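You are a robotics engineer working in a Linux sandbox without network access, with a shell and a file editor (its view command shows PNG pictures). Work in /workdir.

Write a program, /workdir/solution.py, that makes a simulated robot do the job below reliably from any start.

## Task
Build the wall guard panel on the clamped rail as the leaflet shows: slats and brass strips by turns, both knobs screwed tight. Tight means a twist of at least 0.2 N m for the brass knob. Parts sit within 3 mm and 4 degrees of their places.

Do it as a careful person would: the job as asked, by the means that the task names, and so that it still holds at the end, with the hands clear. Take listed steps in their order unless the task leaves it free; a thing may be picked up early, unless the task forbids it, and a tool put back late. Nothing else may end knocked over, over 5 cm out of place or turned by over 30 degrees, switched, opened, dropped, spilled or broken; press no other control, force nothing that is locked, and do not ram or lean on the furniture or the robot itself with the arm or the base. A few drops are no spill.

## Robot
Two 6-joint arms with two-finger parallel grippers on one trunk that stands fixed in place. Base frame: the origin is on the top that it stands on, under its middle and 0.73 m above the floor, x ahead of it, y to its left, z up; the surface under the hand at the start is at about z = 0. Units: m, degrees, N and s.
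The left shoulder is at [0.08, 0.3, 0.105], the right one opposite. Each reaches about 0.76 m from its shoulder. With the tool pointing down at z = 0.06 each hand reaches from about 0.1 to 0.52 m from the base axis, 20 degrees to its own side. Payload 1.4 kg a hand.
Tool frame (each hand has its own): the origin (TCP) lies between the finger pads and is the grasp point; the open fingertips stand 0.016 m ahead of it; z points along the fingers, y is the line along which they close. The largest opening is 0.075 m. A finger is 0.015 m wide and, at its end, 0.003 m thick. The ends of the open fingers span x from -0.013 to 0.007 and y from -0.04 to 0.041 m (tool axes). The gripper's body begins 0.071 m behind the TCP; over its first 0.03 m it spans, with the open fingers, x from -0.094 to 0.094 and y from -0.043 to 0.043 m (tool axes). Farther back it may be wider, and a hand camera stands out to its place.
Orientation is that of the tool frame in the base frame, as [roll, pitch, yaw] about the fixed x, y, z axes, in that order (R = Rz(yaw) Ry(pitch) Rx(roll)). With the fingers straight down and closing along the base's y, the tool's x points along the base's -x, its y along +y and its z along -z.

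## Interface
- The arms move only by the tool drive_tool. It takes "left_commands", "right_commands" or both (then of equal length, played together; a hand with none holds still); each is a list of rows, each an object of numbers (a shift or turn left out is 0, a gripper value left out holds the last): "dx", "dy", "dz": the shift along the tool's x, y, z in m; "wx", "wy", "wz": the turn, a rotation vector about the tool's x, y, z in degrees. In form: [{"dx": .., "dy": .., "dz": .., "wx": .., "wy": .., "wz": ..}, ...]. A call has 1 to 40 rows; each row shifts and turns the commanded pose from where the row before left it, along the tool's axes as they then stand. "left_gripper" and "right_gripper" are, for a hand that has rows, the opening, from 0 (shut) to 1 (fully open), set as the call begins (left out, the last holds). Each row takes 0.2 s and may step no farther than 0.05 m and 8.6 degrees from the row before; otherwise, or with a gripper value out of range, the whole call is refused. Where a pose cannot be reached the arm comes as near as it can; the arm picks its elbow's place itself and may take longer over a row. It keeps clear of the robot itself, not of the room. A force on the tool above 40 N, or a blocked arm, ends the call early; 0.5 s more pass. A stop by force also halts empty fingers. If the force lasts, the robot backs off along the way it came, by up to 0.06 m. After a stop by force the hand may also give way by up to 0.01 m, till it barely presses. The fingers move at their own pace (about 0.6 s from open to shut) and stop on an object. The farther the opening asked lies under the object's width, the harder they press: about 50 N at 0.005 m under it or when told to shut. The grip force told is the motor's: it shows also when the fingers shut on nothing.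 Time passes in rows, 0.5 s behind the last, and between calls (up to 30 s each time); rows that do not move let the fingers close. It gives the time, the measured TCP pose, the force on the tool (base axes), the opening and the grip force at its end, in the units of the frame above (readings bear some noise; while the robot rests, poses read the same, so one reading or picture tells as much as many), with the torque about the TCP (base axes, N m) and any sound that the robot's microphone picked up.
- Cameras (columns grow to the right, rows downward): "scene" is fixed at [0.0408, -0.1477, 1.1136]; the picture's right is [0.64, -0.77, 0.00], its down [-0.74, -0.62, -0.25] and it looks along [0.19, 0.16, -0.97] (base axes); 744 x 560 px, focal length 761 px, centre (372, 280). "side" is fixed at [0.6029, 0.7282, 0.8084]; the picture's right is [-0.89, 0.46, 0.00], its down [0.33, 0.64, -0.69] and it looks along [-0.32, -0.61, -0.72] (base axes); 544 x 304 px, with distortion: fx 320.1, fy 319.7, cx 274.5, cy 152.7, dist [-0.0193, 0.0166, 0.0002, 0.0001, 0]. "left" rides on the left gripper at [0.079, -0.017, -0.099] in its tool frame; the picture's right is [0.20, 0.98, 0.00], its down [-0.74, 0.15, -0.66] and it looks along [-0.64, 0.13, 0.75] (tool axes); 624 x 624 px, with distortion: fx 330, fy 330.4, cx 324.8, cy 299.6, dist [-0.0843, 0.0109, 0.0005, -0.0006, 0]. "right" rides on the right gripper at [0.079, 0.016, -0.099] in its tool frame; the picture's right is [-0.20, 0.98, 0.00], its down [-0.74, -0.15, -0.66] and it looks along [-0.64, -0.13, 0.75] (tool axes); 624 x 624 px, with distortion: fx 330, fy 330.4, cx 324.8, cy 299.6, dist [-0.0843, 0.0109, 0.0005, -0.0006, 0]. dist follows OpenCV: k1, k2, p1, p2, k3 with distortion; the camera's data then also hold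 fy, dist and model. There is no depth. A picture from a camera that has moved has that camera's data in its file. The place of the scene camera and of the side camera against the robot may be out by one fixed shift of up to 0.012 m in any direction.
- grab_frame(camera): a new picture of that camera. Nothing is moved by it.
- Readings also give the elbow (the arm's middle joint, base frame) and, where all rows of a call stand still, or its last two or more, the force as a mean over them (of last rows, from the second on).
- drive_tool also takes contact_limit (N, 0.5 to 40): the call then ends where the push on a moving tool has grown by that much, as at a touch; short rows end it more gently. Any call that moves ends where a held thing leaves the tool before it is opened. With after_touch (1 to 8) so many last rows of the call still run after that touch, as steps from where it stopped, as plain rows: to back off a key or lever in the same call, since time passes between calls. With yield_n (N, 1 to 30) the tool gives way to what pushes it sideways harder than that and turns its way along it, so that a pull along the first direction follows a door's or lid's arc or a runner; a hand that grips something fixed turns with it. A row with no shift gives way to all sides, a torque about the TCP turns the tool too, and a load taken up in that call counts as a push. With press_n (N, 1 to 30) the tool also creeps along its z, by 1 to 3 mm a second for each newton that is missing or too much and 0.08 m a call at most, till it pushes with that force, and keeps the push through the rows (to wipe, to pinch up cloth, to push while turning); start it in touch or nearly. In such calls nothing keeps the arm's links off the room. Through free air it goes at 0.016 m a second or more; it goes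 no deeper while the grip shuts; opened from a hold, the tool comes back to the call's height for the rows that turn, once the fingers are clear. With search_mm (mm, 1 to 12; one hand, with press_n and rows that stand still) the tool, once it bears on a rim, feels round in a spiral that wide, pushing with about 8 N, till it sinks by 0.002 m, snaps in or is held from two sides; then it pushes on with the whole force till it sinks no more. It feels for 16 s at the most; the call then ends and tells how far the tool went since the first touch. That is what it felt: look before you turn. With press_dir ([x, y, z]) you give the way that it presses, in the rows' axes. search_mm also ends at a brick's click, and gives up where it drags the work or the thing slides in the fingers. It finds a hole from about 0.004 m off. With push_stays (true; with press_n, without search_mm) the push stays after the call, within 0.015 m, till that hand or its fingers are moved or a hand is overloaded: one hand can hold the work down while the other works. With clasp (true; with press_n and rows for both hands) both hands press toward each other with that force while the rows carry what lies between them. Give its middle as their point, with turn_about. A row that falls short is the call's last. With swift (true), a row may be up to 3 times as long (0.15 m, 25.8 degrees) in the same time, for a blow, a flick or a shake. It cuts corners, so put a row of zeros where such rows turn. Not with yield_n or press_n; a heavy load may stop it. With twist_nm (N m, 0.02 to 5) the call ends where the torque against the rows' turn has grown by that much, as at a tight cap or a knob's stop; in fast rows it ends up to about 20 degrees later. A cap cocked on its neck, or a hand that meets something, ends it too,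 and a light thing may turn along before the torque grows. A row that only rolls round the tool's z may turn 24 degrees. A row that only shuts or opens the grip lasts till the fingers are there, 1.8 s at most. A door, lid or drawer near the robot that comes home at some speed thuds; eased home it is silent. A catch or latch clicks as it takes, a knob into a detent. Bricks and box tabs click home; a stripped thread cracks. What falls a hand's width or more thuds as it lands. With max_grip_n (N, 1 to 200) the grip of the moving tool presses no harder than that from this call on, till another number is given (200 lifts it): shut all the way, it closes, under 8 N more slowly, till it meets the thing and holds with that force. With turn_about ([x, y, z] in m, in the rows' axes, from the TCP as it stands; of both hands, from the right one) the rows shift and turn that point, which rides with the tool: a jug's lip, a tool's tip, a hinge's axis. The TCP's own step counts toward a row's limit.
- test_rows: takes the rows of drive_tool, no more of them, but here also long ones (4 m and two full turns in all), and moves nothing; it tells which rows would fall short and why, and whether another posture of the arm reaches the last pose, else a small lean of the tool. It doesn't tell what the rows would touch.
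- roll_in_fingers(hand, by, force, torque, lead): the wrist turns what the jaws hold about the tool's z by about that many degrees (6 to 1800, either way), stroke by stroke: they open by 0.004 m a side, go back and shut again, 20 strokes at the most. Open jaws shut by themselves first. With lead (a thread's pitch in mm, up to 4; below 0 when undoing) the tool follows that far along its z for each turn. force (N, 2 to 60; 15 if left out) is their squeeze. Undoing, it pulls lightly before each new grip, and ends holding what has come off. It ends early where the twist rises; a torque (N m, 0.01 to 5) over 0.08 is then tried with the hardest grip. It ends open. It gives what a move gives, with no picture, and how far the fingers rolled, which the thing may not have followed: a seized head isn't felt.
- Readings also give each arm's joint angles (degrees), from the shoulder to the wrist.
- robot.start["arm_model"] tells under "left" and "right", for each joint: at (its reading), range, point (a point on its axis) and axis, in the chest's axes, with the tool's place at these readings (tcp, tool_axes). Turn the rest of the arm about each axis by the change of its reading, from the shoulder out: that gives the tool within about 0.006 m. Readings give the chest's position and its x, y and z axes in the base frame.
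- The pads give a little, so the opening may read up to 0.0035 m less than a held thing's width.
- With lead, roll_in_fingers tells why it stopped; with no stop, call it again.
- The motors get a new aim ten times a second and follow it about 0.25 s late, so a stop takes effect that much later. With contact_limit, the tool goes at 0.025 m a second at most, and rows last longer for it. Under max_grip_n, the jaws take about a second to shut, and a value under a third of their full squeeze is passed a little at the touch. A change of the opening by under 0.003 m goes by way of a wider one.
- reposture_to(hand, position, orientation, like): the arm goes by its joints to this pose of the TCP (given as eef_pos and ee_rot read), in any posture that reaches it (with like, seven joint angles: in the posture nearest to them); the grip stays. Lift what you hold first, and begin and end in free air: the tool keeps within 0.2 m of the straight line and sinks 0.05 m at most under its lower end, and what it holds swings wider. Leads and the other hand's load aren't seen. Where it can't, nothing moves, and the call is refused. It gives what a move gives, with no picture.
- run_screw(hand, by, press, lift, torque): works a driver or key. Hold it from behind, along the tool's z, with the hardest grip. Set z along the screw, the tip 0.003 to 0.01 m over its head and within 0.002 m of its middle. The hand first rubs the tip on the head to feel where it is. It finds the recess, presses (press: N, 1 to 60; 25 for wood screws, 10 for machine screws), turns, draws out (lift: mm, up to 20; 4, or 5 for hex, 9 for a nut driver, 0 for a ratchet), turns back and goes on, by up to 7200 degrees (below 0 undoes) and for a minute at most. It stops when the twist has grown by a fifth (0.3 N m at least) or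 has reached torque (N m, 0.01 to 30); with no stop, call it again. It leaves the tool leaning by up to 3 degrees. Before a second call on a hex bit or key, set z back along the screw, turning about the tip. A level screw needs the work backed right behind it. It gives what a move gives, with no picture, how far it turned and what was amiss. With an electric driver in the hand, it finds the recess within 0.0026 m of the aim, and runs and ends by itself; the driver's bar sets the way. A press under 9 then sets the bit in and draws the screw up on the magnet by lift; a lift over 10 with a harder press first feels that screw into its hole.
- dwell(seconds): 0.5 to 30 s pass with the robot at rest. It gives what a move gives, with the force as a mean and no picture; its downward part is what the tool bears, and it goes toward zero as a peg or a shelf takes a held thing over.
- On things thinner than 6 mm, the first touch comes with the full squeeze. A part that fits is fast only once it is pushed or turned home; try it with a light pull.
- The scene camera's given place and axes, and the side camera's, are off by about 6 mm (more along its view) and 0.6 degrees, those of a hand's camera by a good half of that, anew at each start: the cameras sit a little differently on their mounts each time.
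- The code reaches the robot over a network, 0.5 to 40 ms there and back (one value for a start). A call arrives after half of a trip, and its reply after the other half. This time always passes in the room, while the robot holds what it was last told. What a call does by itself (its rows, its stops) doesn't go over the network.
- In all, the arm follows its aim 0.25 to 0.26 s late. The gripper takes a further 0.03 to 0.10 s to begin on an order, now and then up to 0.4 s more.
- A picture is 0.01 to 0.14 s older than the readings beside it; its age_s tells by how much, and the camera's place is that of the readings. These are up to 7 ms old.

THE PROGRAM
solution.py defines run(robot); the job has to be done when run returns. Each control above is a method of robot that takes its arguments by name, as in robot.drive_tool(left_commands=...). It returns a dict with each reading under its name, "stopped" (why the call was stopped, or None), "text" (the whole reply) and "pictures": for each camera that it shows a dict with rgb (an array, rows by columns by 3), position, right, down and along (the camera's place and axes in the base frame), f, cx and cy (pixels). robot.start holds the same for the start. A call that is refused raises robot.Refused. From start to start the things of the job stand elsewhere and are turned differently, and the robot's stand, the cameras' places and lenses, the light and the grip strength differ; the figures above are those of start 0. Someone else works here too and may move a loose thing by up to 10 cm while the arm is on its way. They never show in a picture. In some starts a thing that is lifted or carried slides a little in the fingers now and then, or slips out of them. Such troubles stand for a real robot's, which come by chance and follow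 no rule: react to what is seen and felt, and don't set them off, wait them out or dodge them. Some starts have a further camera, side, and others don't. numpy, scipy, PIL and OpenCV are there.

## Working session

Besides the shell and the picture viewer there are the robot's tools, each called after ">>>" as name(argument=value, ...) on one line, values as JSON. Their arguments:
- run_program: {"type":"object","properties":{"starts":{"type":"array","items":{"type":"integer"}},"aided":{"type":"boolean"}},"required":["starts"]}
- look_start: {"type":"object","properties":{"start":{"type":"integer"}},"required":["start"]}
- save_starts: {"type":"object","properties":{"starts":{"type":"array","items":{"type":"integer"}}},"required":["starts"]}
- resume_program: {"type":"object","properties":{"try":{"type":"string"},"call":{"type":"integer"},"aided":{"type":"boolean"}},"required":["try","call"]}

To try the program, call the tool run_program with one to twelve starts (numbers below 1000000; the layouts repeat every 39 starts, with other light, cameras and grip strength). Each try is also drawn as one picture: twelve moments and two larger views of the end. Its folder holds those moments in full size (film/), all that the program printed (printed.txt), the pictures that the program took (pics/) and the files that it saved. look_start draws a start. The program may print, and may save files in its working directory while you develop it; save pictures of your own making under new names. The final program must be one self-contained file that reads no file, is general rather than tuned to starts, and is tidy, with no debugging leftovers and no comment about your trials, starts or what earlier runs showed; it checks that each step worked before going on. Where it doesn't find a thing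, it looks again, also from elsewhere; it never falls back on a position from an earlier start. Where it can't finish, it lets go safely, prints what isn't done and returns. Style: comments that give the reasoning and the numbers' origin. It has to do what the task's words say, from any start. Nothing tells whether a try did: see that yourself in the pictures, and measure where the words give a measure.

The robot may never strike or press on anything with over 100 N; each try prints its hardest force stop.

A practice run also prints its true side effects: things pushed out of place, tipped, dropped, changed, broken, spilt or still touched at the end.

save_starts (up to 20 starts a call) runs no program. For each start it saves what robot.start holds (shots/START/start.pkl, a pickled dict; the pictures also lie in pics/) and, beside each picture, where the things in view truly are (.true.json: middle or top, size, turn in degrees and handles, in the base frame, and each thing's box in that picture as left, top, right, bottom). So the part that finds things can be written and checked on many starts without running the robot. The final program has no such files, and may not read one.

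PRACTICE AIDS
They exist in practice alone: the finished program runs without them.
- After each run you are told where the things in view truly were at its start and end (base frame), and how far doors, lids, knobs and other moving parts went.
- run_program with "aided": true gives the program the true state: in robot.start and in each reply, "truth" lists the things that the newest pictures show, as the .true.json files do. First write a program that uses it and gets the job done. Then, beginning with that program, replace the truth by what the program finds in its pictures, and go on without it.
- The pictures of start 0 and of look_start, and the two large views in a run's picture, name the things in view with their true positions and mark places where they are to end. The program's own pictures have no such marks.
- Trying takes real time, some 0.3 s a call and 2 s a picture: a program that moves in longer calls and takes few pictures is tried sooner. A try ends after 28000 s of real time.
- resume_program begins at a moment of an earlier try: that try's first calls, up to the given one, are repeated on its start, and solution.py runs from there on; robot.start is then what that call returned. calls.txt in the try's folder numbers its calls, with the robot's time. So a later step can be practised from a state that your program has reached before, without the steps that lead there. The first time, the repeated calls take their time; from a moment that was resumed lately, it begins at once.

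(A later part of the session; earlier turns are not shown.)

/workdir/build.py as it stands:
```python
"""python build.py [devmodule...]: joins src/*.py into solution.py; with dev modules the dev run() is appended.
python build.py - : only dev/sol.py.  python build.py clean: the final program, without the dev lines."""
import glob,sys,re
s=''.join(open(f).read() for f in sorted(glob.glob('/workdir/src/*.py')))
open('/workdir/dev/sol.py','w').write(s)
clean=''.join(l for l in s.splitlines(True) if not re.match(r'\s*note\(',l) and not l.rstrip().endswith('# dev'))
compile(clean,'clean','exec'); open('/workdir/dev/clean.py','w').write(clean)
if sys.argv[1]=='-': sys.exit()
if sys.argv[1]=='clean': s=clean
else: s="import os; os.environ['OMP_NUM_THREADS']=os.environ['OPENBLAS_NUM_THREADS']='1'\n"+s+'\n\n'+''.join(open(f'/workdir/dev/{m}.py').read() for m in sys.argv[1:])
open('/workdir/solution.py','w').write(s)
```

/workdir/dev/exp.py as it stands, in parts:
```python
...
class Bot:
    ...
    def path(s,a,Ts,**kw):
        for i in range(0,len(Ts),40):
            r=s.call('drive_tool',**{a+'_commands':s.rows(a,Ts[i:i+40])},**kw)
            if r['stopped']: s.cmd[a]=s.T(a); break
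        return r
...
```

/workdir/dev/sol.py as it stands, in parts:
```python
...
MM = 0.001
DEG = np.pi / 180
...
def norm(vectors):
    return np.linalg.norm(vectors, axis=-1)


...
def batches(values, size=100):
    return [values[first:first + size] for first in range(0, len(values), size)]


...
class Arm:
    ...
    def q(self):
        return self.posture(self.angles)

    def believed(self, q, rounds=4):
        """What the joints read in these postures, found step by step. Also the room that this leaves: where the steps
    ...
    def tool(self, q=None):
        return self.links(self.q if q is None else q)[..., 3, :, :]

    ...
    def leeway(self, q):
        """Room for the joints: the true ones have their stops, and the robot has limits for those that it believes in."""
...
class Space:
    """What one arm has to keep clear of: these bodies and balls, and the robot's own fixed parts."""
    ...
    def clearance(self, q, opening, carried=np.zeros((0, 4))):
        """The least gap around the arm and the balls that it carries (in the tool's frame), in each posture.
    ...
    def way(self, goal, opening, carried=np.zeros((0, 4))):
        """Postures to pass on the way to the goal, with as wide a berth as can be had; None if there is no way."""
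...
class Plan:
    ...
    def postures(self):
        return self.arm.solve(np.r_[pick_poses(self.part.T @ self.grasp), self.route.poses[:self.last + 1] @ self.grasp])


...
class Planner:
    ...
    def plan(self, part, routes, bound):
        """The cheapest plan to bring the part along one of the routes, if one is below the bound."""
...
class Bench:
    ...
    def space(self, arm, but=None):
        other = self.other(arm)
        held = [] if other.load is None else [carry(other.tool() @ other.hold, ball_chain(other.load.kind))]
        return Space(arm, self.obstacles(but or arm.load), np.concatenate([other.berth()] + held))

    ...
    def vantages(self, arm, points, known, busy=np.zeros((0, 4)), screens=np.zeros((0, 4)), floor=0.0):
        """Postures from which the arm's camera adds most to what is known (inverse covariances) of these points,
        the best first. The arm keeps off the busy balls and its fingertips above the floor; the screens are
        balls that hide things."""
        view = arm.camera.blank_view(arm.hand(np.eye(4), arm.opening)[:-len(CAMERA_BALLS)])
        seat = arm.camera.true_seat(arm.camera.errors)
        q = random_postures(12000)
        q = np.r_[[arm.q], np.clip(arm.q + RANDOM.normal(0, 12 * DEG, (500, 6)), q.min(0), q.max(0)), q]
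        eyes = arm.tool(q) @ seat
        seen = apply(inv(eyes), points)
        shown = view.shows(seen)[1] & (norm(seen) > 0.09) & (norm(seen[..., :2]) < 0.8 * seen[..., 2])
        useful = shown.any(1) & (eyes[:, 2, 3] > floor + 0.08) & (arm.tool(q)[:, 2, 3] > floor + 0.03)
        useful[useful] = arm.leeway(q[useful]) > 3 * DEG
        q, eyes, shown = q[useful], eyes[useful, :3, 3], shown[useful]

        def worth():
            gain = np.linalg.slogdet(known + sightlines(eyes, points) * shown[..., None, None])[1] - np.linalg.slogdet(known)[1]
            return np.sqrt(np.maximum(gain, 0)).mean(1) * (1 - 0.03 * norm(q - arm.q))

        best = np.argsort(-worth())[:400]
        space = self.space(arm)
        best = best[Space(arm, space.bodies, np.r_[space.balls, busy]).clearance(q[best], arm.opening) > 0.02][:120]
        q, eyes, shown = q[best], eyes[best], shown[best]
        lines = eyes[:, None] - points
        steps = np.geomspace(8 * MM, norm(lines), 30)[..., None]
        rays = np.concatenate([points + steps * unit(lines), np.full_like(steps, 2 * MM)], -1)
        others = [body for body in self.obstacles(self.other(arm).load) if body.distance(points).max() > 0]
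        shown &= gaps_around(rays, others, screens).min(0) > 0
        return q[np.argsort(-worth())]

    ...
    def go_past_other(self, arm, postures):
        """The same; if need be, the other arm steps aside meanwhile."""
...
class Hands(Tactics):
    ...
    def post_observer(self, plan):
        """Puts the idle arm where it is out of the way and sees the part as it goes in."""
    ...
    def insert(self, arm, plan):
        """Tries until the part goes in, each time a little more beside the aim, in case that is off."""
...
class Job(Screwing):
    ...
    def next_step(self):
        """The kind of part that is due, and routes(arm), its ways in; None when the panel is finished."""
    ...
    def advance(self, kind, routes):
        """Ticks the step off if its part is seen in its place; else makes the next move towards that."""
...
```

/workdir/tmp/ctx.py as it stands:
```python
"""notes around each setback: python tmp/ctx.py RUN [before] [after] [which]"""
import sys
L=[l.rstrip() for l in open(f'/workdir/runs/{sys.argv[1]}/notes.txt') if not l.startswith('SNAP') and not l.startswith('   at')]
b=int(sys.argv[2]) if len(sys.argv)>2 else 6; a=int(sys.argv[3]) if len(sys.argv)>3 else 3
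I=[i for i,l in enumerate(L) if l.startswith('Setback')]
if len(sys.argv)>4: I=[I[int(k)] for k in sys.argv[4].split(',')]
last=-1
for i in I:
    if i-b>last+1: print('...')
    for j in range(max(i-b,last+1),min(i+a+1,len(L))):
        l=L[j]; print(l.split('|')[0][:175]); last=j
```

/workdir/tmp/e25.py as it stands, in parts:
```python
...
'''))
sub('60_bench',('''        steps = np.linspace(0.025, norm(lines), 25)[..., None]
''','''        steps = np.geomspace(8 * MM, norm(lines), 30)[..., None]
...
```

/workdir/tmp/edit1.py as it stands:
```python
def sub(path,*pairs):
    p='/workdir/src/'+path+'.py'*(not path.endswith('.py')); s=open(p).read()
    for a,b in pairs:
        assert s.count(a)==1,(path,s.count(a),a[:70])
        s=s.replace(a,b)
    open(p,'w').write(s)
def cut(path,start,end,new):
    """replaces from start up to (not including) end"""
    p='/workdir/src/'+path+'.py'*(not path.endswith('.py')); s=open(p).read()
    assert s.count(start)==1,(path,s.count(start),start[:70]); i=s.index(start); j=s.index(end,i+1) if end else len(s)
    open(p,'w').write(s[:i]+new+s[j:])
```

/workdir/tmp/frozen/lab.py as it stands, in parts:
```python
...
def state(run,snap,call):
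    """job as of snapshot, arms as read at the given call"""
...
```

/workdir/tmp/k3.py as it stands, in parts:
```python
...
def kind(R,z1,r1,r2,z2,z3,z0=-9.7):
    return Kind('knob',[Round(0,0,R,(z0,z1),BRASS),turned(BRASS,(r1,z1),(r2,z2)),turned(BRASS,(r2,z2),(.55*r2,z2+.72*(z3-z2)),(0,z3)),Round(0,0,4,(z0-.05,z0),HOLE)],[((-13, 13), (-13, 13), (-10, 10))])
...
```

```bash
cd /workdir; python tmp/ctx.py 026_start127 6 4; echo ======; python tmp/ctx.py 026_start128 8 4 0; echo =====; python tmp/ctx.py 026_start129 5 4 | head -60
```

```text
...
 230  521s seat  l w20.0 g0 F[-0.9  0.6 -1.4] T[-2  0 -3] 0.89/151 e1.00/4 [ 0.  -0.8  0.   0.2 -0.2 -0. ] l1.0 r0.4
 237  572s take  brass strip [   3. -243.   11.] r8.3(t3/0 u0 w10 fall0) 0.93/187 e1.00/2 [-0.   0.1  0.   0.1  0.1  0.2] r1.0
 241  580s grip  r w9.1 g61 F[-0.7  0.5  0.9] T[-3 -6 -2]
 247  588s load  r w9.0 g60 F[ 0.7  0.  -0.7] T[0 4 0] 0.95/228 e0.99/7 [ 0.9  0.6  0.  -0.1  0.   0.3] r0.4 l0.4 s1.0
 249  593s set   [-0.1  0.4  0.1 -1.  -0.3  1. ] r w9.0 g60 F[0.9 0.1 1.7] T[ 2 13  1]
 253  598s seat  r w20.0 g0 F[ 0.3  0.4 -0.5] T[ 3 -2 -3] 0.95/182 e1.00/3 [ 0.   0.7  0.  -1.  -0.6  2.1] r0.7 l0.3
Setback: the right arm finds no free way
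 305  698s again 
 305  698s found 15 0
 310  721s take  brass strip [-240. -214.    6.] l10.0(t30/30 u57 w10 fall0) 0.02/96 e0.00/3 [0. 0. 0. 0. 0. 0.] l2.2
Setback: the brass strip is not where it was
 364  821s again ('brass strip', '0.17/1024 e0.00/54') 
 364  821s found 15 ('brass strip', [83.0, -145.0, 6.0], [0.92, 0.92], '0.92/807 e0.91/61') 0
 369  856s take  brass strip [-292. -180.    6.] l6.2(t30/30 u57 w10 fall0) 0.87/99 e1.00/3 [ 0.   0.  -0.2  0.2  0.1  0.3] l1.8
 372  863s grip  l w9.0 g60 F[-1.4 -0.4  0.7] T[-2  1 -1]
======
...
 238  510s down  [ 0.2  0.1 -0.  -0.1 -0.3  0. ] l w9.0 g56 F[0.  0.2 0.5] T[-4  1  1] 84.18 0
 239  513s down  [ 0.1 -0.  -0.   0.4 -0.5  1.5] l w9.0 g56 F[-0.4  0.2 -1.3] T[-2 -1  1] 55.87 0
 240  516s down  [-0.2 -0.1 -0.1 -0.4 -1.   2.1] l w9.0 g56 F[ 0.  -0.3  0.4] T[0 0 2] 28.22 0
 241  518s down  [-0.1 -0.   0.1  0.3 -1.1  2.9] l w9.0 g56 F[-0.2  0.  -0.7] T[2 1 0] 1.22 0
 245  524s wide  0.44 0.42 0.42/23 e1.00/3 [-0.4  1.3  1.1 -0.5  0.6 -3.2]
 245  524s seat  l w20.2 g0 F[-1.3  0.4 -1.1] T[0 0 1] 0.42/23 e1.00/3 [0. 0. 0. 0. 0. 0.] l1.2 r0.6
 245  524s wide  0.50 0.35 0.35/21 e0.00/0 [-0.7 -0.7  1.2  7.6  1.4 -3.5]
 245  524s seat  l w20.2 g0 F[-1.3  0.4 -1.1] T[0 0 1] 0.35/21 e0.00/0 [-0.1 -0.   0.1  0.3 -1.1  3.9] l1.2 r0.6
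Setback: the slat is not seen where it was put
 299  624s again 
 299  624s found 15 0
 303  642s take  brass strip [ -20. -206.   12.] r7.0(t40/40 u62 w10 fall3) 0.91/109 e0.00/0 [-0.   0.1 -0.1  0.1  0.7  0.5] r0.8
 308  651s grip  r w8.6 g56 F[-0.6  0.8 -0.4] T[-1  0  4]
=====
...
 346  892s load  r w31.3 g56 F[-0.7 -3.1 -2. ] T[1 0 0] 0.82/247 e0.64/67 [-0.2 -0.   0.1  0.5  1.6  0.6] r0.4 l2.4 s1.1
 348  898s set   [ 0.2 -0.1  0.1  0.6 -0.1  2.7] r w31.3 g57 F[ 0.8 -0.5 -0.1] T[-9  3 -3]
 352  902s seat  r w42.3 g0 F[-0.1  0.  -0.8] T[2 1 0] 0.96/308 e1.00/34 [-0.3  0.  -0.   1.7 -0.5  1.2] r0.6 l2.4
 405 1000s again 
 405 1000s found 15 0
Setback: the right arm finds no free way
 457 1117s again 
 457 1117s found 15 0
 461 1158s take  slat [-22. 317.  15.] l5.0(t45/45 u2 w10 fall0) 0.94/202 e1.00/44 [-0.1  0.2  0.1 -1.  -0.4  0.4] l1.2
 466 1167s grip  l w9.0 g57 F[-0.5  0.3  0.3] T[ 0 -1  0]
 471 1174s wide  0.81 0.81 0.81/362 e0.71/97 [0.3 1.1 0.  0.3 2.3 0.3]
 471 1174s wide  0.81 0.80 0.80/362 e0.71/97 [0.3 1.1 0.  0.3 2.2 0.3]
 471 1174s load  l w9.0 g57 F[-3.3  0.1 -1.2] T[-4  2 -1] 0.80/362 e0.71/97 [0.3 1.1 0.  0.2 2.2 0.3] l1.4 r1.5 s0.5
 473 1181s set   [-0.1 -0.1 -0.1  0.7 -1.   3.4] l w9.0 g57 F[ 0.5 -0.2 -0.4] T[ 1  2 -4]
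 477 1185s seat  l w20.0 g0 F[-1.4  0.3 -0.2] T[-2  5 -1] 0.96/215 e1.00/19 [-0.2  0.4 -0.2  0.2 -1.8 -0.2] l1.0 r1.5
Setback: the right arm finds no free way
 531 1312s again 
 531 1312s found 15 0
 536 1355s take  slat [-71. 409.   9.] l5.7(t35/35 u2 w10 fall0) 0.88/185 e1.00/1 [ 0.1  0.1 -0.1 -0.8 -0.1  0.3] l0.4
 542 1365s grip  l w9.0 g57 F[1.2 0.2 0.2] T[-1 -2 -2]
 547 1371s load  l w9.0 g57 F[-0.7  0.  -0.9] T[-1  3  2] 0.93/297 e0.71/21 [ 0.1  1.   0.6 -1.   0.7  0.2] l1.2 r1.5 s0.6
 549 1376s set   [ 0.   0.2  0.2 -0.4  0.   1.6] l w9.0 g57 F[-1.4 -0.1  0.4] T[-3  1  2]
 553 1381s seat  l w20.0 g0 F[0.2 0.1 0.4] T[1 2 0] 0.95/224 e0.84/10 [-0.   0.3 -0.  -0.8 -1.4  0.2] l1.2 r1.8
Setback: there is no way to put a brass strip in
 608 1510s again 
 608 1510s found 15 0
Setback: there is no way to put a brass strip in
 660 1627s again 
 660 1627s found 15 0
Setback: there is no way to put a brass strip in
 711 1743s again 
 711 1743s found 15 0
Setback: there is no way to put a brass strip in
 764 1861s again 
 764 1861s found 15 0
Setback: there is no way to put a brass strip in
Not done: 4 x slat, 5 x brass strip, 1 x top rail, 2 x knob
END 766 1893.3 298 1132 402 MB
```

```bash
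cd /workdir; cat dev/rec.py | head -80; sed -n 1,60p dev/lab.py; nproc; free -g
```

```text
import pickle as _pk, time as _tm
class Recorder:
    """dev only: logs every call (without the pixels)"""
    def __init__(s,robot):
        s._r=robot; s.start=s.first=robot.start; s.Refused=robot.Refused; s.log=[]; s.n=0; s.now=robot.start.get('time',0); s.npic=0
        s.log.append(('start',{},s.strip(robot.start)))
    def strip(s,r): return {k:({c:{a:b for a,b in p.items() if a!='rgb'} for c,p in v.items()} if k=='pictures' else v) for k,v in r.items()}
    def __getattr__(s,name):
        f=getattr(s._r,name)
        def call(**kw):
            r=f(**kw); s.n+=1; s.now=r.get('time',s.now); s.npic+=len(r.get('pictures',{}))
            s.log.append((name,kw,s.strip(r)))
            for k in r:
                if 'reach' in k: print('   !',k,r[k])
            if r['stopped']: print('   STOP',s.n,r['stopped'])
            for l in r['text'].split('\n'):
                if 'sound' in l or 'heard' in l: print('   SOUND',s.n,l)
            return r
        return call
    def save(s): _pk.dump(s.log,open('log.pkl','wb'))
import os; os.environ['OMP_NUM_THREADS']=os.environ['OPENBLAS_NUM_THREADS']='1'
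import sys; sys.path.insert(0,'/workdir/dev')
from sol import *
import sol,pickle,glob,json,time
cv2.setNumThreads(1)
np.set_printoptions(precision=2,suppress=True,linewidth=200)
FX={int(k)+39*j:v for k,v in json.load(open("/workdir/dev/fx.json")).items() for j in range(9)}
def load(run):
    run=glob.glob('/workdir/runs/'+run)[0]
    log=pickle.load(open(run+'/log.pkl','rb')); fs=sorted(glob.glob(run+'/pics/*.png'),key=lambda f:int(os.path.basename(f).split('_')[0]))
    for c,p in log[0][2]['pictures'].items(): p['file']=run+f'/pics/000_{c}.png'
    fs=[f for f in fs if '/000_' not in f]
    for n,kw,r in log[1:]:
        for c,p in r.get('pictures',{}).items(): p['file']=fs.pop(0); assert c in p['file']
    return log
def rgb(p): p=dict(p); p['rgb']=np.ascontiguousarray(cv2.imread(p['file'])[...,::-1]); return p
def truth(start):
    T={}
    for f in sorted(glob.glob(f'/workdir/shots/{start%39}/pics/*.true.json')):
        for t in json.load(open(f))['things']: T[(t['name'],tuple(t['centre']))]=t
    return list(T.values())
KINDS={'grooved stile':STILE,'teak slat':SLAT,'brass strip':STRIP,'top rail':RAIL,'brass knob':KNOB}
def tbodies(start):
    return [Body(KINDS[t['name']],shift(*t['centre'])@spin('z',t['yaw']*DEG)@spin('x',t['tilt']*DEG if t['tilt']==90 else 0)) for t in truth(start) if t['name'] in KINDS and (t['tilt']<30 or t['tilt']==90)]
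def show(v,bodies=(),balls=None,k=1.5,world=None):
    im=cv2.resize((255*(v.rgb[...,::-1]/255.)**0.65).astype('u1'),None,fx=k,fy=k,interpolation=cv2.INTER_CUBIC)
    if len(bodies):
        e=Edges(v,list(bodies),world or list(bodies)); pl,w=e.candidates(3); ok=(w*np.exp(-.5*pl**2)).max(1)>.1
        for p,o in zip(e.pixels,ok): cv2.circle(im,tuple(int(a) for a in((p+.5)*k-.5)*8),8,(0,255,0) if o else (255,0,255),-1,cv2.LINE_AA,3)
    if balls is not None:
        m=cv2.resize((v.robot_depth<9).astype('u1'),None,fx=4*k,fy=4*k,interpolation=cv2.INTER_NEAREST)
        cv2.drawContours(im,cv2.findContours(m,cv2.RETR_LIST,cv2.CHAIN_APPROX_NONE)[0],-1,(0,255,255),1)
    return im
def sheet(ims,cols,f='/workdir/tmp/a.png'):
    h=max(i.shape[0] for i in ims);w=max(i.shape[1] for i in ims); ims=[np.pad(i,((0,h-i.shape[0]),(0,w-i.shape[1]),(0,0))) for i in ims]
    ims+=[0*ims[0]]*(-len(ims)%cols); cv2.imwrite(f,np.vstack([np.hstack(ims[i:i+cols]) for i in range(0,len(ims),cols)]))
def survey_views(run):
    log=load(run)
    class R: start=log[0][2]
    arms={n:Arm(R,n) for n in('left','right')}; cams={n:a.camera for n,a in arms.items()}
    for c,p in R.start['pictures'].items(): cams.setdefault(c,Camera(c,p))
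    V=[]
    for n,kw,r in log[1:]:
        if 'time' in r:
            for a in arms.values(): a.read(r)
        for c,p in r.get('pictures',{}).items():
            v=View(cams[c],rgb(p)); v.state={n:(a.q,a.opening) for n,a in arms.items()}; V.append(v)
    def rehide():
        for v in V:
            for n,a in arms.items(): a.q,a.opening=v.state[n]
            v.hide(np.concatenate([a.balls()[slice(ARM_COUNT,-10) if n==v.camera.name else slice(None)] for n,a in arms.items()]+[MAST_BALLS]))
    rehide()
    return arms,V,rehide
def calibrated(s):
    arms,V,rehide=survey_views(f'007_start{s}'); V=V[:24]
    Ts,J,err=pickle.load(open(f'/workdir/tmp/cal{s}.pkl','rb'))
    for v,T in zip(V,Ts): v.camera.errors=err[v.camera.name]; v.predict(); v.T=T
    rehide(); return arms,V,Body(JIG,J),rehide
def zoom(v,P,bodies,world=None,r=60,k=4,gam=.65):
    c=v.pixel(apply(inv(v.T),np.array([P]))[0]).round().astype(int); M=np.array([[k,0,-(c[0]-r)*k+(k-1)/2],[0,k,-(c[1]-r)*k+(k-1)/2]],float)
2
               total        used        free      shared  buff/cache   available
Mem:               3           0           3           0           0           3
Swap:              0           0           0
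```

```bash
cd /workdir; cat dev/note.py; grep -n "def state" -A25 dev/lab.py; cat tmp/p2.py; sed -n 250,258p runs/026_start127/calls.txt | cut -c1-160; grep -n "Setback" -A1 runs/026_start127/notes.txt runs/026_start129/notes.txt | head
```

```text
np.set_printoptions(precision=1,suppress=True,linewidth=220); cv2.setNumThreads(1)
JOB=None; _N=[0]
def _f(d): return np.r_[d[:3]/DEG,d[3:]/MM]
def _describe(p):
    T=p.part.T@p.grasp; U=p.route.poses[p.last]@p.grasp; L=2 if p.part.kind is KNOB else p.part.kind.half.argmax(); c=apply(p.grasp,np.array([[-MM,0,.012]]))[0]
    return f"{p.part.kind.name} {((p.part.T[:3,3]-JOB.jig.T[:3,3])/MM).round()} {p.arm.name[0]}{p.cost:.1f}(t{np.arccos(-T[2,2])/DEG:.0f}/{np.arccos(-U[2,2])/DEG:.0f} u{abs(c[L])/MM:.0f} w{p.width/MM:.0f} fall{(p.route.poses[p.last]-p.route.poses[-1])[2,3]/MM:.0f})"
def note(tag,*a):
    if JOB is None: return
    o=[]; r=JOB.robot
    for x in a:
        if isinstance(x,Plan): o.append(_describe(x))
        elif isinstance(x,Arm): o.append(f"{x.name[0]} w{x.opening/MM:.1f} g{x.reply[x.name+'_grasp_force']:.0f} F{x.force} T{(100*x.torque).round().astype(int)}")
        elif isinstance(x,list) and x and isinstance(x[0],View):
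            ims=[]
            for v in x:
                im=(255*(v.rgb[...,::-1]/255.)**0.7).astype('u1').copy(); B=JOB.visible(); e=Edges(v,B,B); pl,w=e.candidates(3); ok=(w*np.exp(-.5*pl**2)).max(1,initial=0)>.1
                for p,k in zip(e.pixels.round().astype(int),ok): im[p[1],p[0]]=(0,255,0) if k else (255,0,255)
                ims.append(cv2.copyMakeBorder(im[:624,:800],0,624-min(624,len(im)),0,0,0)); o.append(f"{v.camera.name[0]}{norm(offset(v.T,v.expected)[3:])/MM:.1f}")
            cv2.imwrite(f'n{r.n:04d}_{tag}.jpg',np.hstack(ims),[cv2.IMWRITE_JPEG_QUALITY,92])
        elif isinstance(x,np.ndarray): o.append(str(_f(x) if x.shape==(6,) else (x/MM).ravel()))
        elif isinstance(x,float): o.append(f'{x:.2f}' if abs(x)>.03 else f'{x/MM:.1f}mm')
        else: o.append(str(x))
    print(f'{r.n:4d} {r.now:4.0f}s {tag:5s}',' '.join(o),flush=True)
def snapshot(job):
    """dev only: the job's knowledge, so that resume_program can go on from this call"""
    S=dict(jig=job.jig.T,parts=[(p.kind.name,p.T,p.built,p.staged) for p in job.parts],cams={c.name:(c.errors,c.doubt) for c in job.fixed+[a.camera for a in job.arms]},
        arms=[(a.aim,a.droop,a.drag,a.camera.seat) for a in job.arms],start=job.robot.first,n=job.robot.n)
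    _pk.dump(S,open(f'snap{job.robot.n}.pkl','wb')); print('SNAP',job.robot.n)
def restore(robot,path):
    global JOB
    S=_pk.load(open(path,'rb')); now=robot.start; robot.start=robot.first=S['start']; robot.n=S['n']
    JOB=job=Dev(robot); K={k.name:k for k in KIT}
    job.jig=Body(JIG,S['jig']); job.furnish()
    for n,T,b,st in S['parts']: p=Body(K[n],T); p.built,p.staged=b,st; job.parts.append(p)
    for c in job.fixed+[a.camera for a in job.arms]: c.errors,c.doubt=S['cams'][c.name]
    for a,(aim,droop,drag,seat) in zip(job.arms,S['arms']): a.aim,a.droop,a.drag,a.camera.seat=aim,droop,drag,seat; a.read(robot.dwell(seconds=.5))
    return job
class _Tee:
    """dev only: everything goes to notes.txt, only lines in capitals or of the program itself to the reply"""
    def __init__(s):
        import sys
        s.out=sys.stdout; s.f=open('notes.txt','w'); s.buf=''
    def write(s,t):
        s.f.write(t); s.f.flush(); s.buf+=t
        while '\n' in s.buf:
            l,s.buf=s.buf.split('\n',1)
            if not (l[:4].strip().isdigit() or l.startswith('SNAP') or 'SOUND' in l): s.out.write(l[:200]+'\n')
    def flush(s): s.out.flush()
86:def state(run,snap,call):
87-    """job as of snapshot, arms as read at the given call"""
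88-    d=glob.glob('/workdir/runs/'+run)[0]; S=pickle.load(open(f'{d}/snap{snap}.pkl','rb')); log=pickle.load(open(d+'/log.pkl','rb'))
89-    class R: start=S['start']; Refused=ValueError
90-    job=Job(R); K={k.name:k for k in KIT}; job.jig=Body(JIG,S['jig']); job.furnish()
91-    for n,T,b,st in S['parts']: p=Body(K[n],T); p.built,p.staged=b,st; job.parts.append(p)
92-    for c in job.fixed+[a.camera for a in job.arms]: c.errors,c.doubt=S['cams'][c.name]
93-    for a,(aim,droop,drag,seat) in zip(job.arms,S['arms']):
94-        a.aim,a.droop,a.drag,a.camera.seat=aim,droop,drag,seat
95-        if aim.shape==(4,4): e=a.camera.errors; a.camera.errors=np.r_[e[6:12],-e[:6],e[12:]]; a.aim=joints(inv(a.mount)@aim); P=np.eye(18)[np.r_[6:12,0:6,12:18]]*np.repeat([1,-1,1],6)[:,None]; a.camera.doubt=P@a.camera.doubt@P.T
96-    for n,kw,r in log[:call+1]:
97-        if 'time' in r and 'left_eef_pos' in r:
98-            for a in job.arms: a.read(r)
99-    return job,log
100-def picture(job,f):
101-    p=json.load(open(f[:-4]+'.json')); p['rgb']=np.ascontiguousarray(cv2.imread(f)[...,::-1]); name=f[:-4].split('_')[-1]
102-    v=View({c.name:c for c in job.fixed+[a.camera for a in job.arms]}[name],p); return v
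103-def draw_balls(im,v,B,k=1,col=(0,255,255)):
104-    c=apply(inv(v.T),B[:,:3]); P=v.pixel(c)
105-    for p,d,r in zip(P,c,B[:,3]):
106-        if d[2]>.02 and abs(p).max()<3000: cv2.circle(im,tuple(int(a) for a in (p+.5)*k),int(r/norm(d)*v.focal[0]*k),col,1,cv2.LINE_AA)
107-    return im
108-def views_at(job,log,calls):
109-    V=[]
110-    for i in calls:
111-        (c,p),=log[i][2]['pictures'].items(); cam={c.name:c for c in job.fixed+[a.camera for a in job.arms]}[c]; p=rgb(p)
# feasibility of the whole job with recorded calibrations on other layouts
import sys; sys.path.insert(0,'/workdir/tmp')
from p1 import *
CAL=[]
for d in sorted(glob.glob('/workdir/runs/02[5-9]*')):
    S=pickle.load(open(f"{d}/snap{min(int(f.split('snap')[-1][:-4]) for f in glob.glob(d+'/snap*.pkl'))}.pkl",'rb')); CAL.append((d.split('/')[-1],S))
def whole(J):
    t0=time.process_time(); o=[]
    def carry_out(p):
        o.append(describe(p) if p.route.builds else '{%s %s}'%(p.part.kind.name,describe(p)))
        p.part.T=p.route.poses[-1]; p.part.staged=True
    J.carry_out=carry_out; J.look_again=lambda:None
    def screw(k):
        a,q=J.longest_stroke(k,shift(z=RAIL_TOP-k.T[2,3])@pose(J.jig.T[:3,:3],k.T[:3,3])); o.append(f'<{a.name[0]}{4*len(q)-4}>')
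    J.screw=screw
    for _ in range(45):
        step=J.next_step()
        if not step: break
        try: J.advance(*step)
        except Setback as e: o.append(f'!!{e}'); break
    short=lambda t:t if t[0] in '{!<' or float(t[1:].split('(')[0])>7.5 or 'fall' in t and int(t.split('fall')[1][:-1])>24 else t.split('(')[0]
    return ' '.join(map(short,o))+f' t{time.process_time()-t0:.0f}'
if __name__=='__main__':
  for a in sys.argv[1:]:
    if '_' in a: J=state(a,min(int(f.split('snap')[-1][:-4]) for f in glob.glob(f'/workdir/runs/{a}/snap*.pkl')),0)[0]
    else:
        s,c=map(int,a.split(':')); J=setup(s); name,S=CAL[c%len(CAL)]; a+=' '+name[9:]
        for arm in J.arms: arm.camera.errors=S['cams'][arm.name][0]
    print(a,J.jig.T[:2,3].round(2),whole(J),flush=True)
250 594.6 s drive_tool
251 597.6 s drive_tool
252 597.6 s grab_frame
253 597.7 s grab_frame
254 608.1 s drive_tool
255 611.9 s drive_tool
256 612.0 s grab_frame
257 612.0 s grab_frame
258 614.6 s drive_tool
runs/026_start127/notes.txt:74:Setback: the right arm finds no free way
runs/026_start127/notes.txt-75-   at 254
--
runs/026_start127/notes.txt:80:Setback: the brass strip is not where it was
runs/026_start127/notes.txt-81-   at 310
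--
runs/026_start129/notes.txt:114:Setback: the right arm finds no free way
runs/026_start129/notes.txt-115-   at 406
--
runs/026_start129/notes.txt:127:Setback: the right arm finds no free way
```

```bash
cd /workdir; cat > tmp/nw.py <<'EOF'
import sys; sys.path.insert(0,'/workdir/dev')
from lab import *
run,snap,call=sys.argv[1],int(sys.argv[2]),int(sys.argv[3])
J,log=state(run,snap,call)
for a in J.arms: print(a.name,'q',(a.q/DEG).round(),'open',a.opening,'leeway',a.leeway(a.q[None])/DEG,'clear',J.space(a).clearance(a.q,a.opening)/MM, (a.tool()[:3,3]/MM).round())
print('jig',J.jig.T[:3,3])
for c in (call+1,call+2,call+3):
    n,kw,r=log[c]; print(c,n,{k:(len(v) if isinstance(v,list) else v) for k,v in kw.items()},r.get('left_eef_pos'),r.get('right_eef_pos'))
def follow(arm):
    def f(way,*a,**k):
        print('   move',arm.name,(np.array(way[-1])/DEG).round()); arm.angles=arm.believed(np.array(way[-1]),8)[0]
    return f
for a in J.arms: a.follow=follow(a)
go=J.go_to_any
def go2(arm,P):
    print('go',arm.name,len(P)); 
    try: go(arm,P)
    except NoWay: print('  NOWAY'); raise
J.go_to_any=go2
def co(plan):
    print('plan',plan.arm.name,plan.part.kind.name,plan.cost,plan.route.builds); 
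    for k in range(3):
        ang=[a.angles for a in J.arms]
        try: J.post_observer(plan); J.go_past_other(plan.arm,plan.postures()[:1])
        except NoWay as e: print('EXC',e)
        for a,x in zip(J.arms,ang): a.angles=x
J.carry_out=co
J.advance(*J.next_step())
EOF
python tmp/nw.py 026_start127 253 253; python tmp/nw.py 026_start129 405 405;  python tmp/nw.py 026_start129 477 477
```

```text
left q [ -76.   15.   36.   76.    8. -102.] open 0.02 leeway [6.04] clear 30.0 [ 101. -135.  426.]
right q [ 44. -25. 136.  68.   1.  61.] open 0.02 leeway [18.] clear 21.495123499790573 [ 135. -178.   70.]
jig [ 0.37  0.03 -0.  ]
254 drive_tool {'left_commands': 24} [0.2434, 0.2984, 0.3155] [0.1379, -0.1802, 0.0721]
255 drive_tool {'right_commands': 16} [0.2435, 0.2983, 0.3154] [0.2447, -0.2979, 0.3066]
256 grab_frame {'camera': 'scene'} None None
plan left brass strip 5.421241064083955 True
go right 2
   move right [-15. -35. 110.  48. -72.  59.]
go left 1
   move left [-58. -17.  91.  54.  16. -90.]
   move left [-83.  45.  55.  66. -27. -63.]
go right 3
   move right [-13. -32.  95.  54. -57.  85.]
   move right [ -5. -39.  93.  46. -58.  88.]
go left 1
   move left [-19.  -8.  79.  51.   5. -47.]
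   move left [-77.  30.  72.  62. -25. -25.]
   move left [-83.  45.  55.  66. -27. -63.]
go right 4
   move right [-25. -38. 114.  51. -60.  81.]
go left 1
   move left [-73.   4.  80.  64. -31. -59.]
   move left [-83.  45.  55.  66. -27. -63.]
left q [ -1. -36.  92.  76.  -0.  -1.] open 0.0357 leeway [9.03] clear 30.0 [240. 299. 309.]
right q [ -0. -36.  92.  76.   0.  -0.] open 0.0423 leeway [10.17] clear 30.0 [ 241. -301.  311.]
jig [ 0.43 -0.01 -0.  ]
406 drive_tool {'left_commands': 3} [0.2425, 0.3014, 0.3153] [0.2461, -0.3016, 0.3028]
407 drive_tool {'right_commands': 3} [0.2423, 0.3011, 0.3154] [0.246, -0.3005, 0.3029]
408 grab_frame {'camera': 'scene'} None None
plan right brass strip 7.53869087564539 True
go left 120
   move left [ -4.  14.  95.  73.  75. -36.]
go right 1
   move right [  1.  -4. 134.   5.   1.   1.]
go left 120
   move left [-17. -16. 122. -14.  62. -10.]
   move left [-14.  -6. 144. -42.  74. -16.]
go right 1
   move right [  1.  -4. 134.   5.   1.   1.]
go left 120
   move left [-19.  -8. 127.   9.  62.  29.]
go right 1
   move right [  1.  -4. 134.   5.   1.   1.]
left q [ -8.  44.  62.  76. -45. -94.] open 0.02 leeway [12.4] clear 25.572660895112175 [520. 319.  59.]
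right q [ 29.  56.  42.  30. -56.   5.] open 0.0423 leeway [5.69] clear 30.0 [513. 105. 135.]
jig [ 0.43 -0.01 -0.  ]
478 drive_tool {'left_commands': 20} [0.2416, 0.3019, 0.3123] [0.5161, 0.1035, 0.1341]
479 drive_tool {'left_commands': 4} [0.2436, 0.3017, 0.3142] [0.5161, 0.1035, 0.1341]
480 drive_tool {'right_commands': 26} [0.2436, 0.3017, 0.3143] [0.2469, -0.3013, 0.3034]
plan right brass strip 7.493405619211213 True
go left 120
   move left [ -3.  -2.  72.  63. -26. -60.]
   move left [-79.   6.  79.  60. -64. -64.]
go right 1
   move right [ 22.   6.  75.  45. -50.   7.]
   move right [ -3. -21.  90.  29.  -1.   3.]
   move right [  1.  -4. 134.   5.   1.   0.]
go left 120
   move left [ 10.  32.  71.  65. -18. -62.]
   move left [-18. -25. 126.  -1.  17.  30.]
   move left [-35. -35. 149. -22.  14.  21.]
go right 1
   move right [ 19.  27.  53.  31. -57.   4.]
   move right [  4.  -7. 117.  13.   0.   7.]
   move right [  1.  -4. 134.   5.   1.   0.]
go left 120
   move left [  7.  10.  81.  54. -34. -81.]
   move left [-41. -10.  96.  39. -68.  53.]
   move left [-71.   7. 112.  50. -65.  83.]
go right 1
   move right [ 15.  18.  59.  32. -52.  -7.]
   move right [  1.  -4. 134.   5.   1.   0.]
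```

```bash
cd /workdir; cat > tmp/e40.py <<'EOF'
import sys; sys.path.insert(0,'/workdir/tmp')
from edit1 import *
sub('60_bench',('''        best = np.argsort(-worth())[:400]
        space = self.space(arm)
        best = best[Space(arm, space.bodies, np.r_[space.balls, busy]).clearance(q[best], arm.opening) > 0.02][:120]
''','''        space, best = self.space(arm), np.zeros(0, int)
        space.balls = np.r_[space.balls, busy]
        for some in batches(np.argsort(-worth()), 400):
            if len(best) < 20:
                best = np.r_[best, some[space.clearance(q[some], arm.opening) > 0.02]][:120]
'''))
EOF
python tmp/e40.py; python build.py -; python tmp/nw.py 026_start127 253 253 | grep -v move
```

```text
left q [ -76.   15.   36.   76.    8. -102.] open 0.02 leeway [6.04] clear 30.0 [ 101. -135.  426.]
right q [ 44. -25. 136.  68.   1.  61.] open 0.02 leeway [18.] clear 21.495123499790573 [ 135. -178.   70.]
jig [ 0.37  0.03 -0.  ]
254 drive_tool {'left_commands': 24} [0.2434, 0.2984, 0.3155] [0.1379, -0.1802, 0.0721]
255 drive_tool {'right_commands': 16} [0.2435, 0.2983, 0.3154] [0.2447, -0.2979, 0.3066]
256 grab_frame {'camera': 'scene'} None None
plan left brass strip 5.421241064083955 True
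go right 3
go left 1
go right 6
go left 1
go right 8
go left 1
```

```bash
cd /workdir; cat > tmp/e41.py <<'EOF'
import sys; sys.path.insert(0,'/workdir/tmp')
from edit1 import *
sub('60_bench',('''        useful = shown.any(1) & (eyes[:, 2, 3] > floor + 0.08) & (arm.tool(q)[:, 2, 3] > floor + 0.03)
        useful[useful] = arm.leeway(q[useful]) > 3 * DEG
        q, eyes, shown = q[useful], eyes[useful, :3, 3], shown[useful]
''','''        usable = (eyes[:, 2, 3] > floor + 0.08) & (arm.tool(q)[:, 2, 3] > floor + 0.03)
        usable[usable] = arm.leeway(q[usable]) > 3 * DEG
        q, eyes, shown = q[usable], eyes[usable, :3, 3], shown[usable]
'''),('''            return np.sqrt(np.maximum(gain, 0)).mean(1) * (1 - 0.03 * norm(q - arm.q))
''','''            # A posture that shows nothing still gets the arm out of the way.
            return (np.sqrt(np.maximum(gain, 0)).mean(1) + 0.01) * (1 - 0.03 * norm(q - arm.q))
'''))
EOF
python tmp/e41.py; python build.py -; time python tmp/nw.py 026_start127 253 253 | tail -22;
```

```text
jig [ 0.37  0.03 -0.  ]
254 drive_tool {'left_commands': 24} [0.2434, 0.2984, 0.3155] [0.1379, -0.1802, 0.0721]
255 drive_tool {'right_commands': 16} [0.2435, 0.2983, 0.3154] [0.2447, -0.2979, 0.3066]
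256 grab_frame {'camera': 'scene'} None None
plan left brass strip 5.421241064083955 True
go right 24
   move right [-15. -35. 110.  48. -72.  59.]
go left 1
   move left [-58. -17.  91.  54.  16. -90.]
   move left [-83.  45.  55.  66. -27. -63.]
go right 22
   move right [-13. -32.  95.  54. -57.  85.]
   move right [ -5. -39.  93.  46. -58.  88.]
go left 1
   move left [-19.  -8.  79.  51.   5. -47.]
   move left [-77.  30.  72.  62. -25. -25.]
   move left [-83.  45.  55.  66. -27. -63.]
go right 29
   move right [-25. -38. 114.  51. -60.  81.]
go left 1
   move left [-73.   4.  80.  64. -31. -59.]
   move left [-83.  45.  55.  66. -27. -63.]
real	0m16.209s
user	0m15.442s
sys	0m0.766s
```

```bash
cd /workdir; python build.py rec note x2; cp -r src src_027
```

```text
(no output)
```

>>> run_program(starts=[130,132,133,135])

```text
start 130: the program ran to its end; ended at 2153 s after 1039 calls; force stops 0; side effects: none; picture: runs/027_start130/film.png
truly, at the start (base frame, m): grooved stile middle [0.512, 0.016, 0.076], turned 139.0 degrees; grooved stile middle [0.26, -0.088, 0.076], turned -77.0 degrees; teak slat middle [0.405, 0.339, 0.015], turned 0.0 degrees; brass strip middle [0.405, -0.221, 0.012], turned 0.0 degrees; teak slat middle [0.447, 0.396, 0.009], turned 0.0 degrees; brass strip middle [0.383, -0.18, 0.006], turned 174.0 degrees; teak slat middle [0.405, 0.265, 0.015], turned 0.0 degrees; brass strip middle [0.463, -0.273, 0.012], turned 172.0 degrees; teak slat middle [0.405, 0.228, 0.015], turned 0.0 degrees; brass strip middle [0.405, -0.332, 0.012], turned 0.0 degrees; teak slat middle [0.46, 0.145, 0.009], turned 150.0 degrees; brass strip middle [0.355, -0.401, 0.006], turned -5.0 degrees; top rail middle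 [0.196, 0.035, 0.009], turned -93.0 degrees; brass knob middle [0.273, 0.161, 0.01], turned 38.0 degrees; brass knob middle [0.31, -0.071, 0.016], turned 82.0 degrees; plate nut middle [0.425, 0.465, 0.01], turned 90.0 degrees
truly, at the end (base frame, m): grooved stile middle [0.425, -0.14, 0.1], turned 90.0 degrees; grooved stile middle [0.425, 0.11, 0.1], turned -90.0 degrees; teak slat middle [0.425, -0.014, 0.093], turned -90.0 degrees; brass strip middle [0.425, -0.016, 0.078], turned 90.0 degrees; teak slat middle [0.425, -0.016, 0.123], turned -90.0 degrees; brass strip middle [0.425, -0.015, 0.138], turned -90.0 degrees; teak slat middle [0.425, -0.015, 0.063], turned -90.0 degrees; brass strip middle [0.425, -0.015, 0.048], turned -90.0 degrees; teak slat middle [0.424, -0.014, 0.033], turned -90.0 degrees; brass strip middle [0.425, -0.016, 0.108], turned 90.0 degrees; teak slat middle [0.425, -0.015, 0.153], turned 90.0 degrees; brass strip middle [0.425, -0.016, 0.168], turned 90.0 degrees; top rail middle [0.425, -0.015, 0.184], turned -90.0 degrees; brass knob middle [0.425, 0.113, 0.203], turned -22.0 degrees; brass knob middle [0.425, -0.143, 0.203], turned 40.0 degrees; plate nut middle [0.345, 0.465, 0.01], turned 90.0 degrees
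Setback: the brass strip is not seen where it was put
   at 248
Setback: the fingers do not find the knob
   at 675
   STOP 846 stopped in row 14 (right hand): the held thing left the tool; the commanded pose is now the measured one
The right hand has tightened a knob to 0.77 N m.
The left hand has tightened a knob to 0.45 N m.
The right hand has tightened a knob to 0.47 N m.
The panel is built, and both knobs are tight.
END 1039 2152.7 261 177 392 MB

start 132: the program ran to its end; ended at 2907 s after 1390 calls; force stops 0; side effects: none; picture: runs/027_start132/film.png
truly, at the start (base frame, m): grooved stile middle [0.297, 0.024, 0.082], turned -127.0 degrees; grooved stile middle [0.331, -0.169, 0.076], turned 146.0 degrees; teak slat middle [0.436, 0.385, 0.009], turned -4.0 degrees; brass strip middle [0.405, -0.221, 0.012], turned 0.0 degrees; teak slat middle [0.408, 0.311, 0.015], turned 6.0 degrees; brass strip middle [0.405, -0.258, 0.012], turned 0.0 degrees; teak slat middle [0.405, 0.265, 0.015], turned 0.0 degrees; brass strip middle [0.426, -0.294, 0.012], turned 0.0 degrees; teak slat middle [0.405, 0.228, 0.015], turned 0.0 degrees; brass strip middle [0.405, -0.332, 0.012], turned 0.0 degrees; teak slat middle [0.394, 0.163, 0.009], turned 2.0 degrees; brass strip middle [0.411, -0.399, 0.005], turned 3.0 degrees; top rail middle [0.2, -0.119, 0.009], turned -87.0 degrees; brass knob middle [0.37, 0.116, 0.01], turned 13.0 degrees; brass knob middle [0.355, -0.009, 0.01], turned -59.0 degrees; plate nut middle [0.425, 0.465, 0.01], turned 90.0 degrees
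truly, at the end (base frame, m): grooved stile middle [0.425, 0.11, 0.1], turned -90.0 degrees; grooved stile middle [0.425, -0.14, 0.1], turned 91.0 degrees; teak slat middle [0.425, -0.014, 0.063], turned -90.0 degrees; brass strip middle [0.425, -0.014, 0.048], turned 90.0 degrees; teak slat middle [0.425, -0.015, 0.123], turned -90.0 degrees; brass strip middle [0.425, -0.014, 0.078], turned 90.0 degrees; teak slat middle [0.425, -0.014, 0.093], turned -90.0 degrees; brass strip middle [0.425, -0.015, 0.108], turned 90.0 degrees; teak slat middle [0.425, -0.014, 0.033], turned -90.0 degrees; brass strip middle [0.425, -0.014, 0.138], turned 90.0 degrees; teak slat middle [0.425, -0.014, 0.153], turned -90.0 degrees; brass strip middle [0.425, -0.015, 0.168], turned -90.0 degrees; top rail middle [0.424, -0.016, 0.184], turned -90.0 degrees; brass knob middle [0.425, 0.113, 0.203], turned -2.0 degrees; brass knob middle [0.425, -0.143, 0.203], turned 19.0 degrees; plate nut middle [0.345, 0.465, 0.01], turned 90.0 degrees
Setback: the slat has slid in the fingers
   at 176
Setback: the brass strip is not where it was
   at 658
Setback: the brass strip is not where it was
   at 715
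Setback: the brass strip is not where it was
   at 772
Setback: the brass strip is not where it was
   at 829
Setback: the brass strip is not where it was
   at 885
The left hand has tightened a knob to 0.45 N m.
   STOP 1330 stopped in row 13 (right hand): the held thing left the tool; the commanded pose is now the measured one
   STOP 1334 stopped in row 15 (right hand): the held thing left the tool; the commanded pose is now the measured one
   STOP 1338 stopped in row 9 (right hand): the held thing left the tool; the commanded pose is now the measured one
The right hand has tightened a knob to 0.46 N m.
The left hand has tightened a knob to 0.47 N m.
The panel is built, and both knobs are tight.
END 1390 2906.7 407 438 401 MB

start 133: the program ran to its end; ended at 2505 s after 1214 calls; force stops 0; side effects: none; picture: runs/027_start133/film.png
truly, at the start (base frame, m): grooved stile middle [0.365, 0.119, 0.076], turned -12.0 degrees; grooved stile middle [0.217, -0.292, 0.076], turned -80.0 degrees; teak slat middle [0.345, 0.371, 0.005], turned 8.0 degrees; brass strip middle [0.405, -0.221, 0.012], turned 0.0 degrees; teak slat middle [0.405, 0.302, 0.015], turned 0.0 degrees; brass strip middle [0.405, -0.258, 0.012], turned 0.0 degrees; teak slat middle [0.416, 0.265, 0.015], turned -1.0 degrees; brass strip middle [0.405, -0.295, 0.012], turned 0.0 degrees; teak slat middle [0.426, 0.164, 0.009], turned 0.0 degrees; brass strip middle [0.413, -0.333, 0.012], turned 0.0 degrees; teak slat middle [0.383, 0.209, 0.015], turned 0.0 degrees; brass strip middle [0.403, -0.444, 0.006], turned -6.0 degrees; top rail middle [0.183, -0.061, 0.009], turned -103.0 degrees; brass knob middle [0.354, -0.025, 0.01], turned 124.0 degrees; brass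 knob middle [0.381, -0.096, 0.012], turned -130.0 degrees; plate nut middle [0.425, 0.465, 0.01], turned 90.0 degrees
truly, at the end (base frame, m): grooved stile middle [0.425, 0.11, 0.1], turned -90.0 degrees; grooved stile middle [0.425, -0.139, 0.1], turned 90.0 degrees; teak slat middle [0.425, -0.014, 0.063], turned -90.0 degrees; brass strip middle [0.425, -0.014, 0.078], turned 90.0 degrees; teak slat middle [0.425, -0.015, 0.093], turned -90.0 degrees; brass strip middle [0.425, -0.015, 0.048], turned 90.0 degrees; teak slat middle [0.426, -0.014, 0.123], turned -90.0 degrees; brass strip middle [0.425, -0.014, 0.138], turned 90.0 degrees; teak slat middle [0.425, -0.015, 0.153], turned -90.0 degrees; brass strip middle [0.426, -0.014, 0.168], turned 90.0 degrees; teak slat middle [0.425, -0.015, 0.033], turned -90.0 degrees; brass strip middle [0.426, -0.014, 0.108], turned 90.0 degrees; top rail middle [0.425, -0.015, 0.184], turned -90.0 degrees; brass knob middle [0.425, 0.113, 0.203], turned 75.0 degrees; brass knob middle [0.425, -0.143, 0.203], turned -105.0 degrees; plate nut middle [0.345, 0.465, 0.01], turned 90.0 degrees
   STOP 238 stopped in row 9 (right hand): the held thing left the tool; the commanded pose is now the measured one
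Setback: the right arm: stopped in row 9 (right hand): the held thing left the tool; the commanded pose is now the measured one
   at 238
Setback: the slat is not where it was
   at 335
Setback: the brass strip has slid in the fingers
   at 521
The left hand has tightened a knob to 0.39 N m.
   STOP 1160 stopped in row 11 (right hand): the held thing left the tool; the commanded pose is now the measured one
The right hand has tightened a knob to 0.65 N m.
The left hand has tightened a knob to 0.43 N m.
The panel is built, and both knobs are tight.
END 1214 2504.7 331 292 399 MB

start 135: the program ran to its end; ended at 2210 s after 1049 calls; force stops 0; side effects: none; picture: runs/027_start135/film.png
truly, at the start (base frame, m): grooved stile middle [0.315, 0.179, 0.076], turned -8.0 degrees; grooved stile middle [0.127, 0.17, 0.076], turned -112.0 degrees; teak slat middle [0.266, 0.419, 0.005], turned 3.0 degrees; brass strip middle [0.355, -0.171, 0.012], turned 0.0 degrees; teak slat middle [0.355, 0.352, 0.015], turned 0.0 degrees; brass strip middle [0.351, -0.207, 0.012], turned 0.0 degrees; teak slat middle [0.355, 0.315, 0.015], turned 0.0 degrees; brass strip middle [0.355, -0.245, 0.012], turned 0.0 degrees; teak slat middle [0.355, 0.278, 0.015], turned 0.0 degrees; brass strip middle [0.355, -0.282, 0.012], turned 0.0 degrees; teak slat middle [0.355, 0.241, 0.015], turned 0.0 degrees; brass strip middle [0.417, -0.368, 0.006], turned -147.0 degrees; top rail middle [0.131, -0.03, 0.009], turned 105.0 degrees; brass knob middle [0.316, 0.03, 0.01], turned 103.0 degrees; brass knob middle [0.33, -0.08, 0.01], turned 17.0 degrees; plate nut middle [0.375, 0.515, 0.01], turned 90.0 degrees
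truly, at the end (base frame, m): grooved stile middle [0.375, 0.16, 0.1], turned -90.0 degrees; grooved stile middle [0.375, -0.089, 0.1], turned 90.0 degrees; teak slat middle [0.374, 0.035, 0.153], turned 90.0 degrees; brass strip middle [0.375, 0.035, 0.078], turned 90.0 degrees; teak slat middle [0.375, 0.035, 0.123], turned -90.0 degrees; brass strip middle [0.375, 0.036, 0.048], turned 90.0 degrees; teak slat middle [0.375, 0.035, 0.093], turned -90.0 degrees; brass strip middle [0.374, 0.036, 0.138], turned 90.0 degrees; teak slat middle [0.375, 0.035, 0.063], turned -90.0 degrees; brass strip middle [0.375, 0.036, 0.108], turned 90.0 degrees; teak slat middle [0.375, 0.036, 0.033], turned -90.0 degrees; brass strip middle [0.374, 0.036, 0.168], turned -90.0 degrees; top rail middle [0.376, 0.035, 0.184], turned 90.0 degrees; brass knob middle [0.375, -0.093, 0.203], turned 144.0 degrees; brass knob middle [0.375, 0.163, 0.203], turned 3.0 degrees; plate nut middle [0.295, 0.515, 0.01], turned 90.0 degrees
Setback: the left arm finds no free way
   at 126
   STOP 849 stopped in row 13 (right hand): the held thing left the tool; the commanded pose is now the measured one
   STOP 857 stopped in row 9 (right hand): the held thing left the tool; the commanded pose is now the measured one
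The right hand has tightened a knob to 0.51 N m.
The left hand has tightened a knob to 0.38 N m.
The right hand has tightened a knob to 0.54 N m.
The panel is built, and both knobs are tight.
END 1049 2210.3 246 256 392 MB
```

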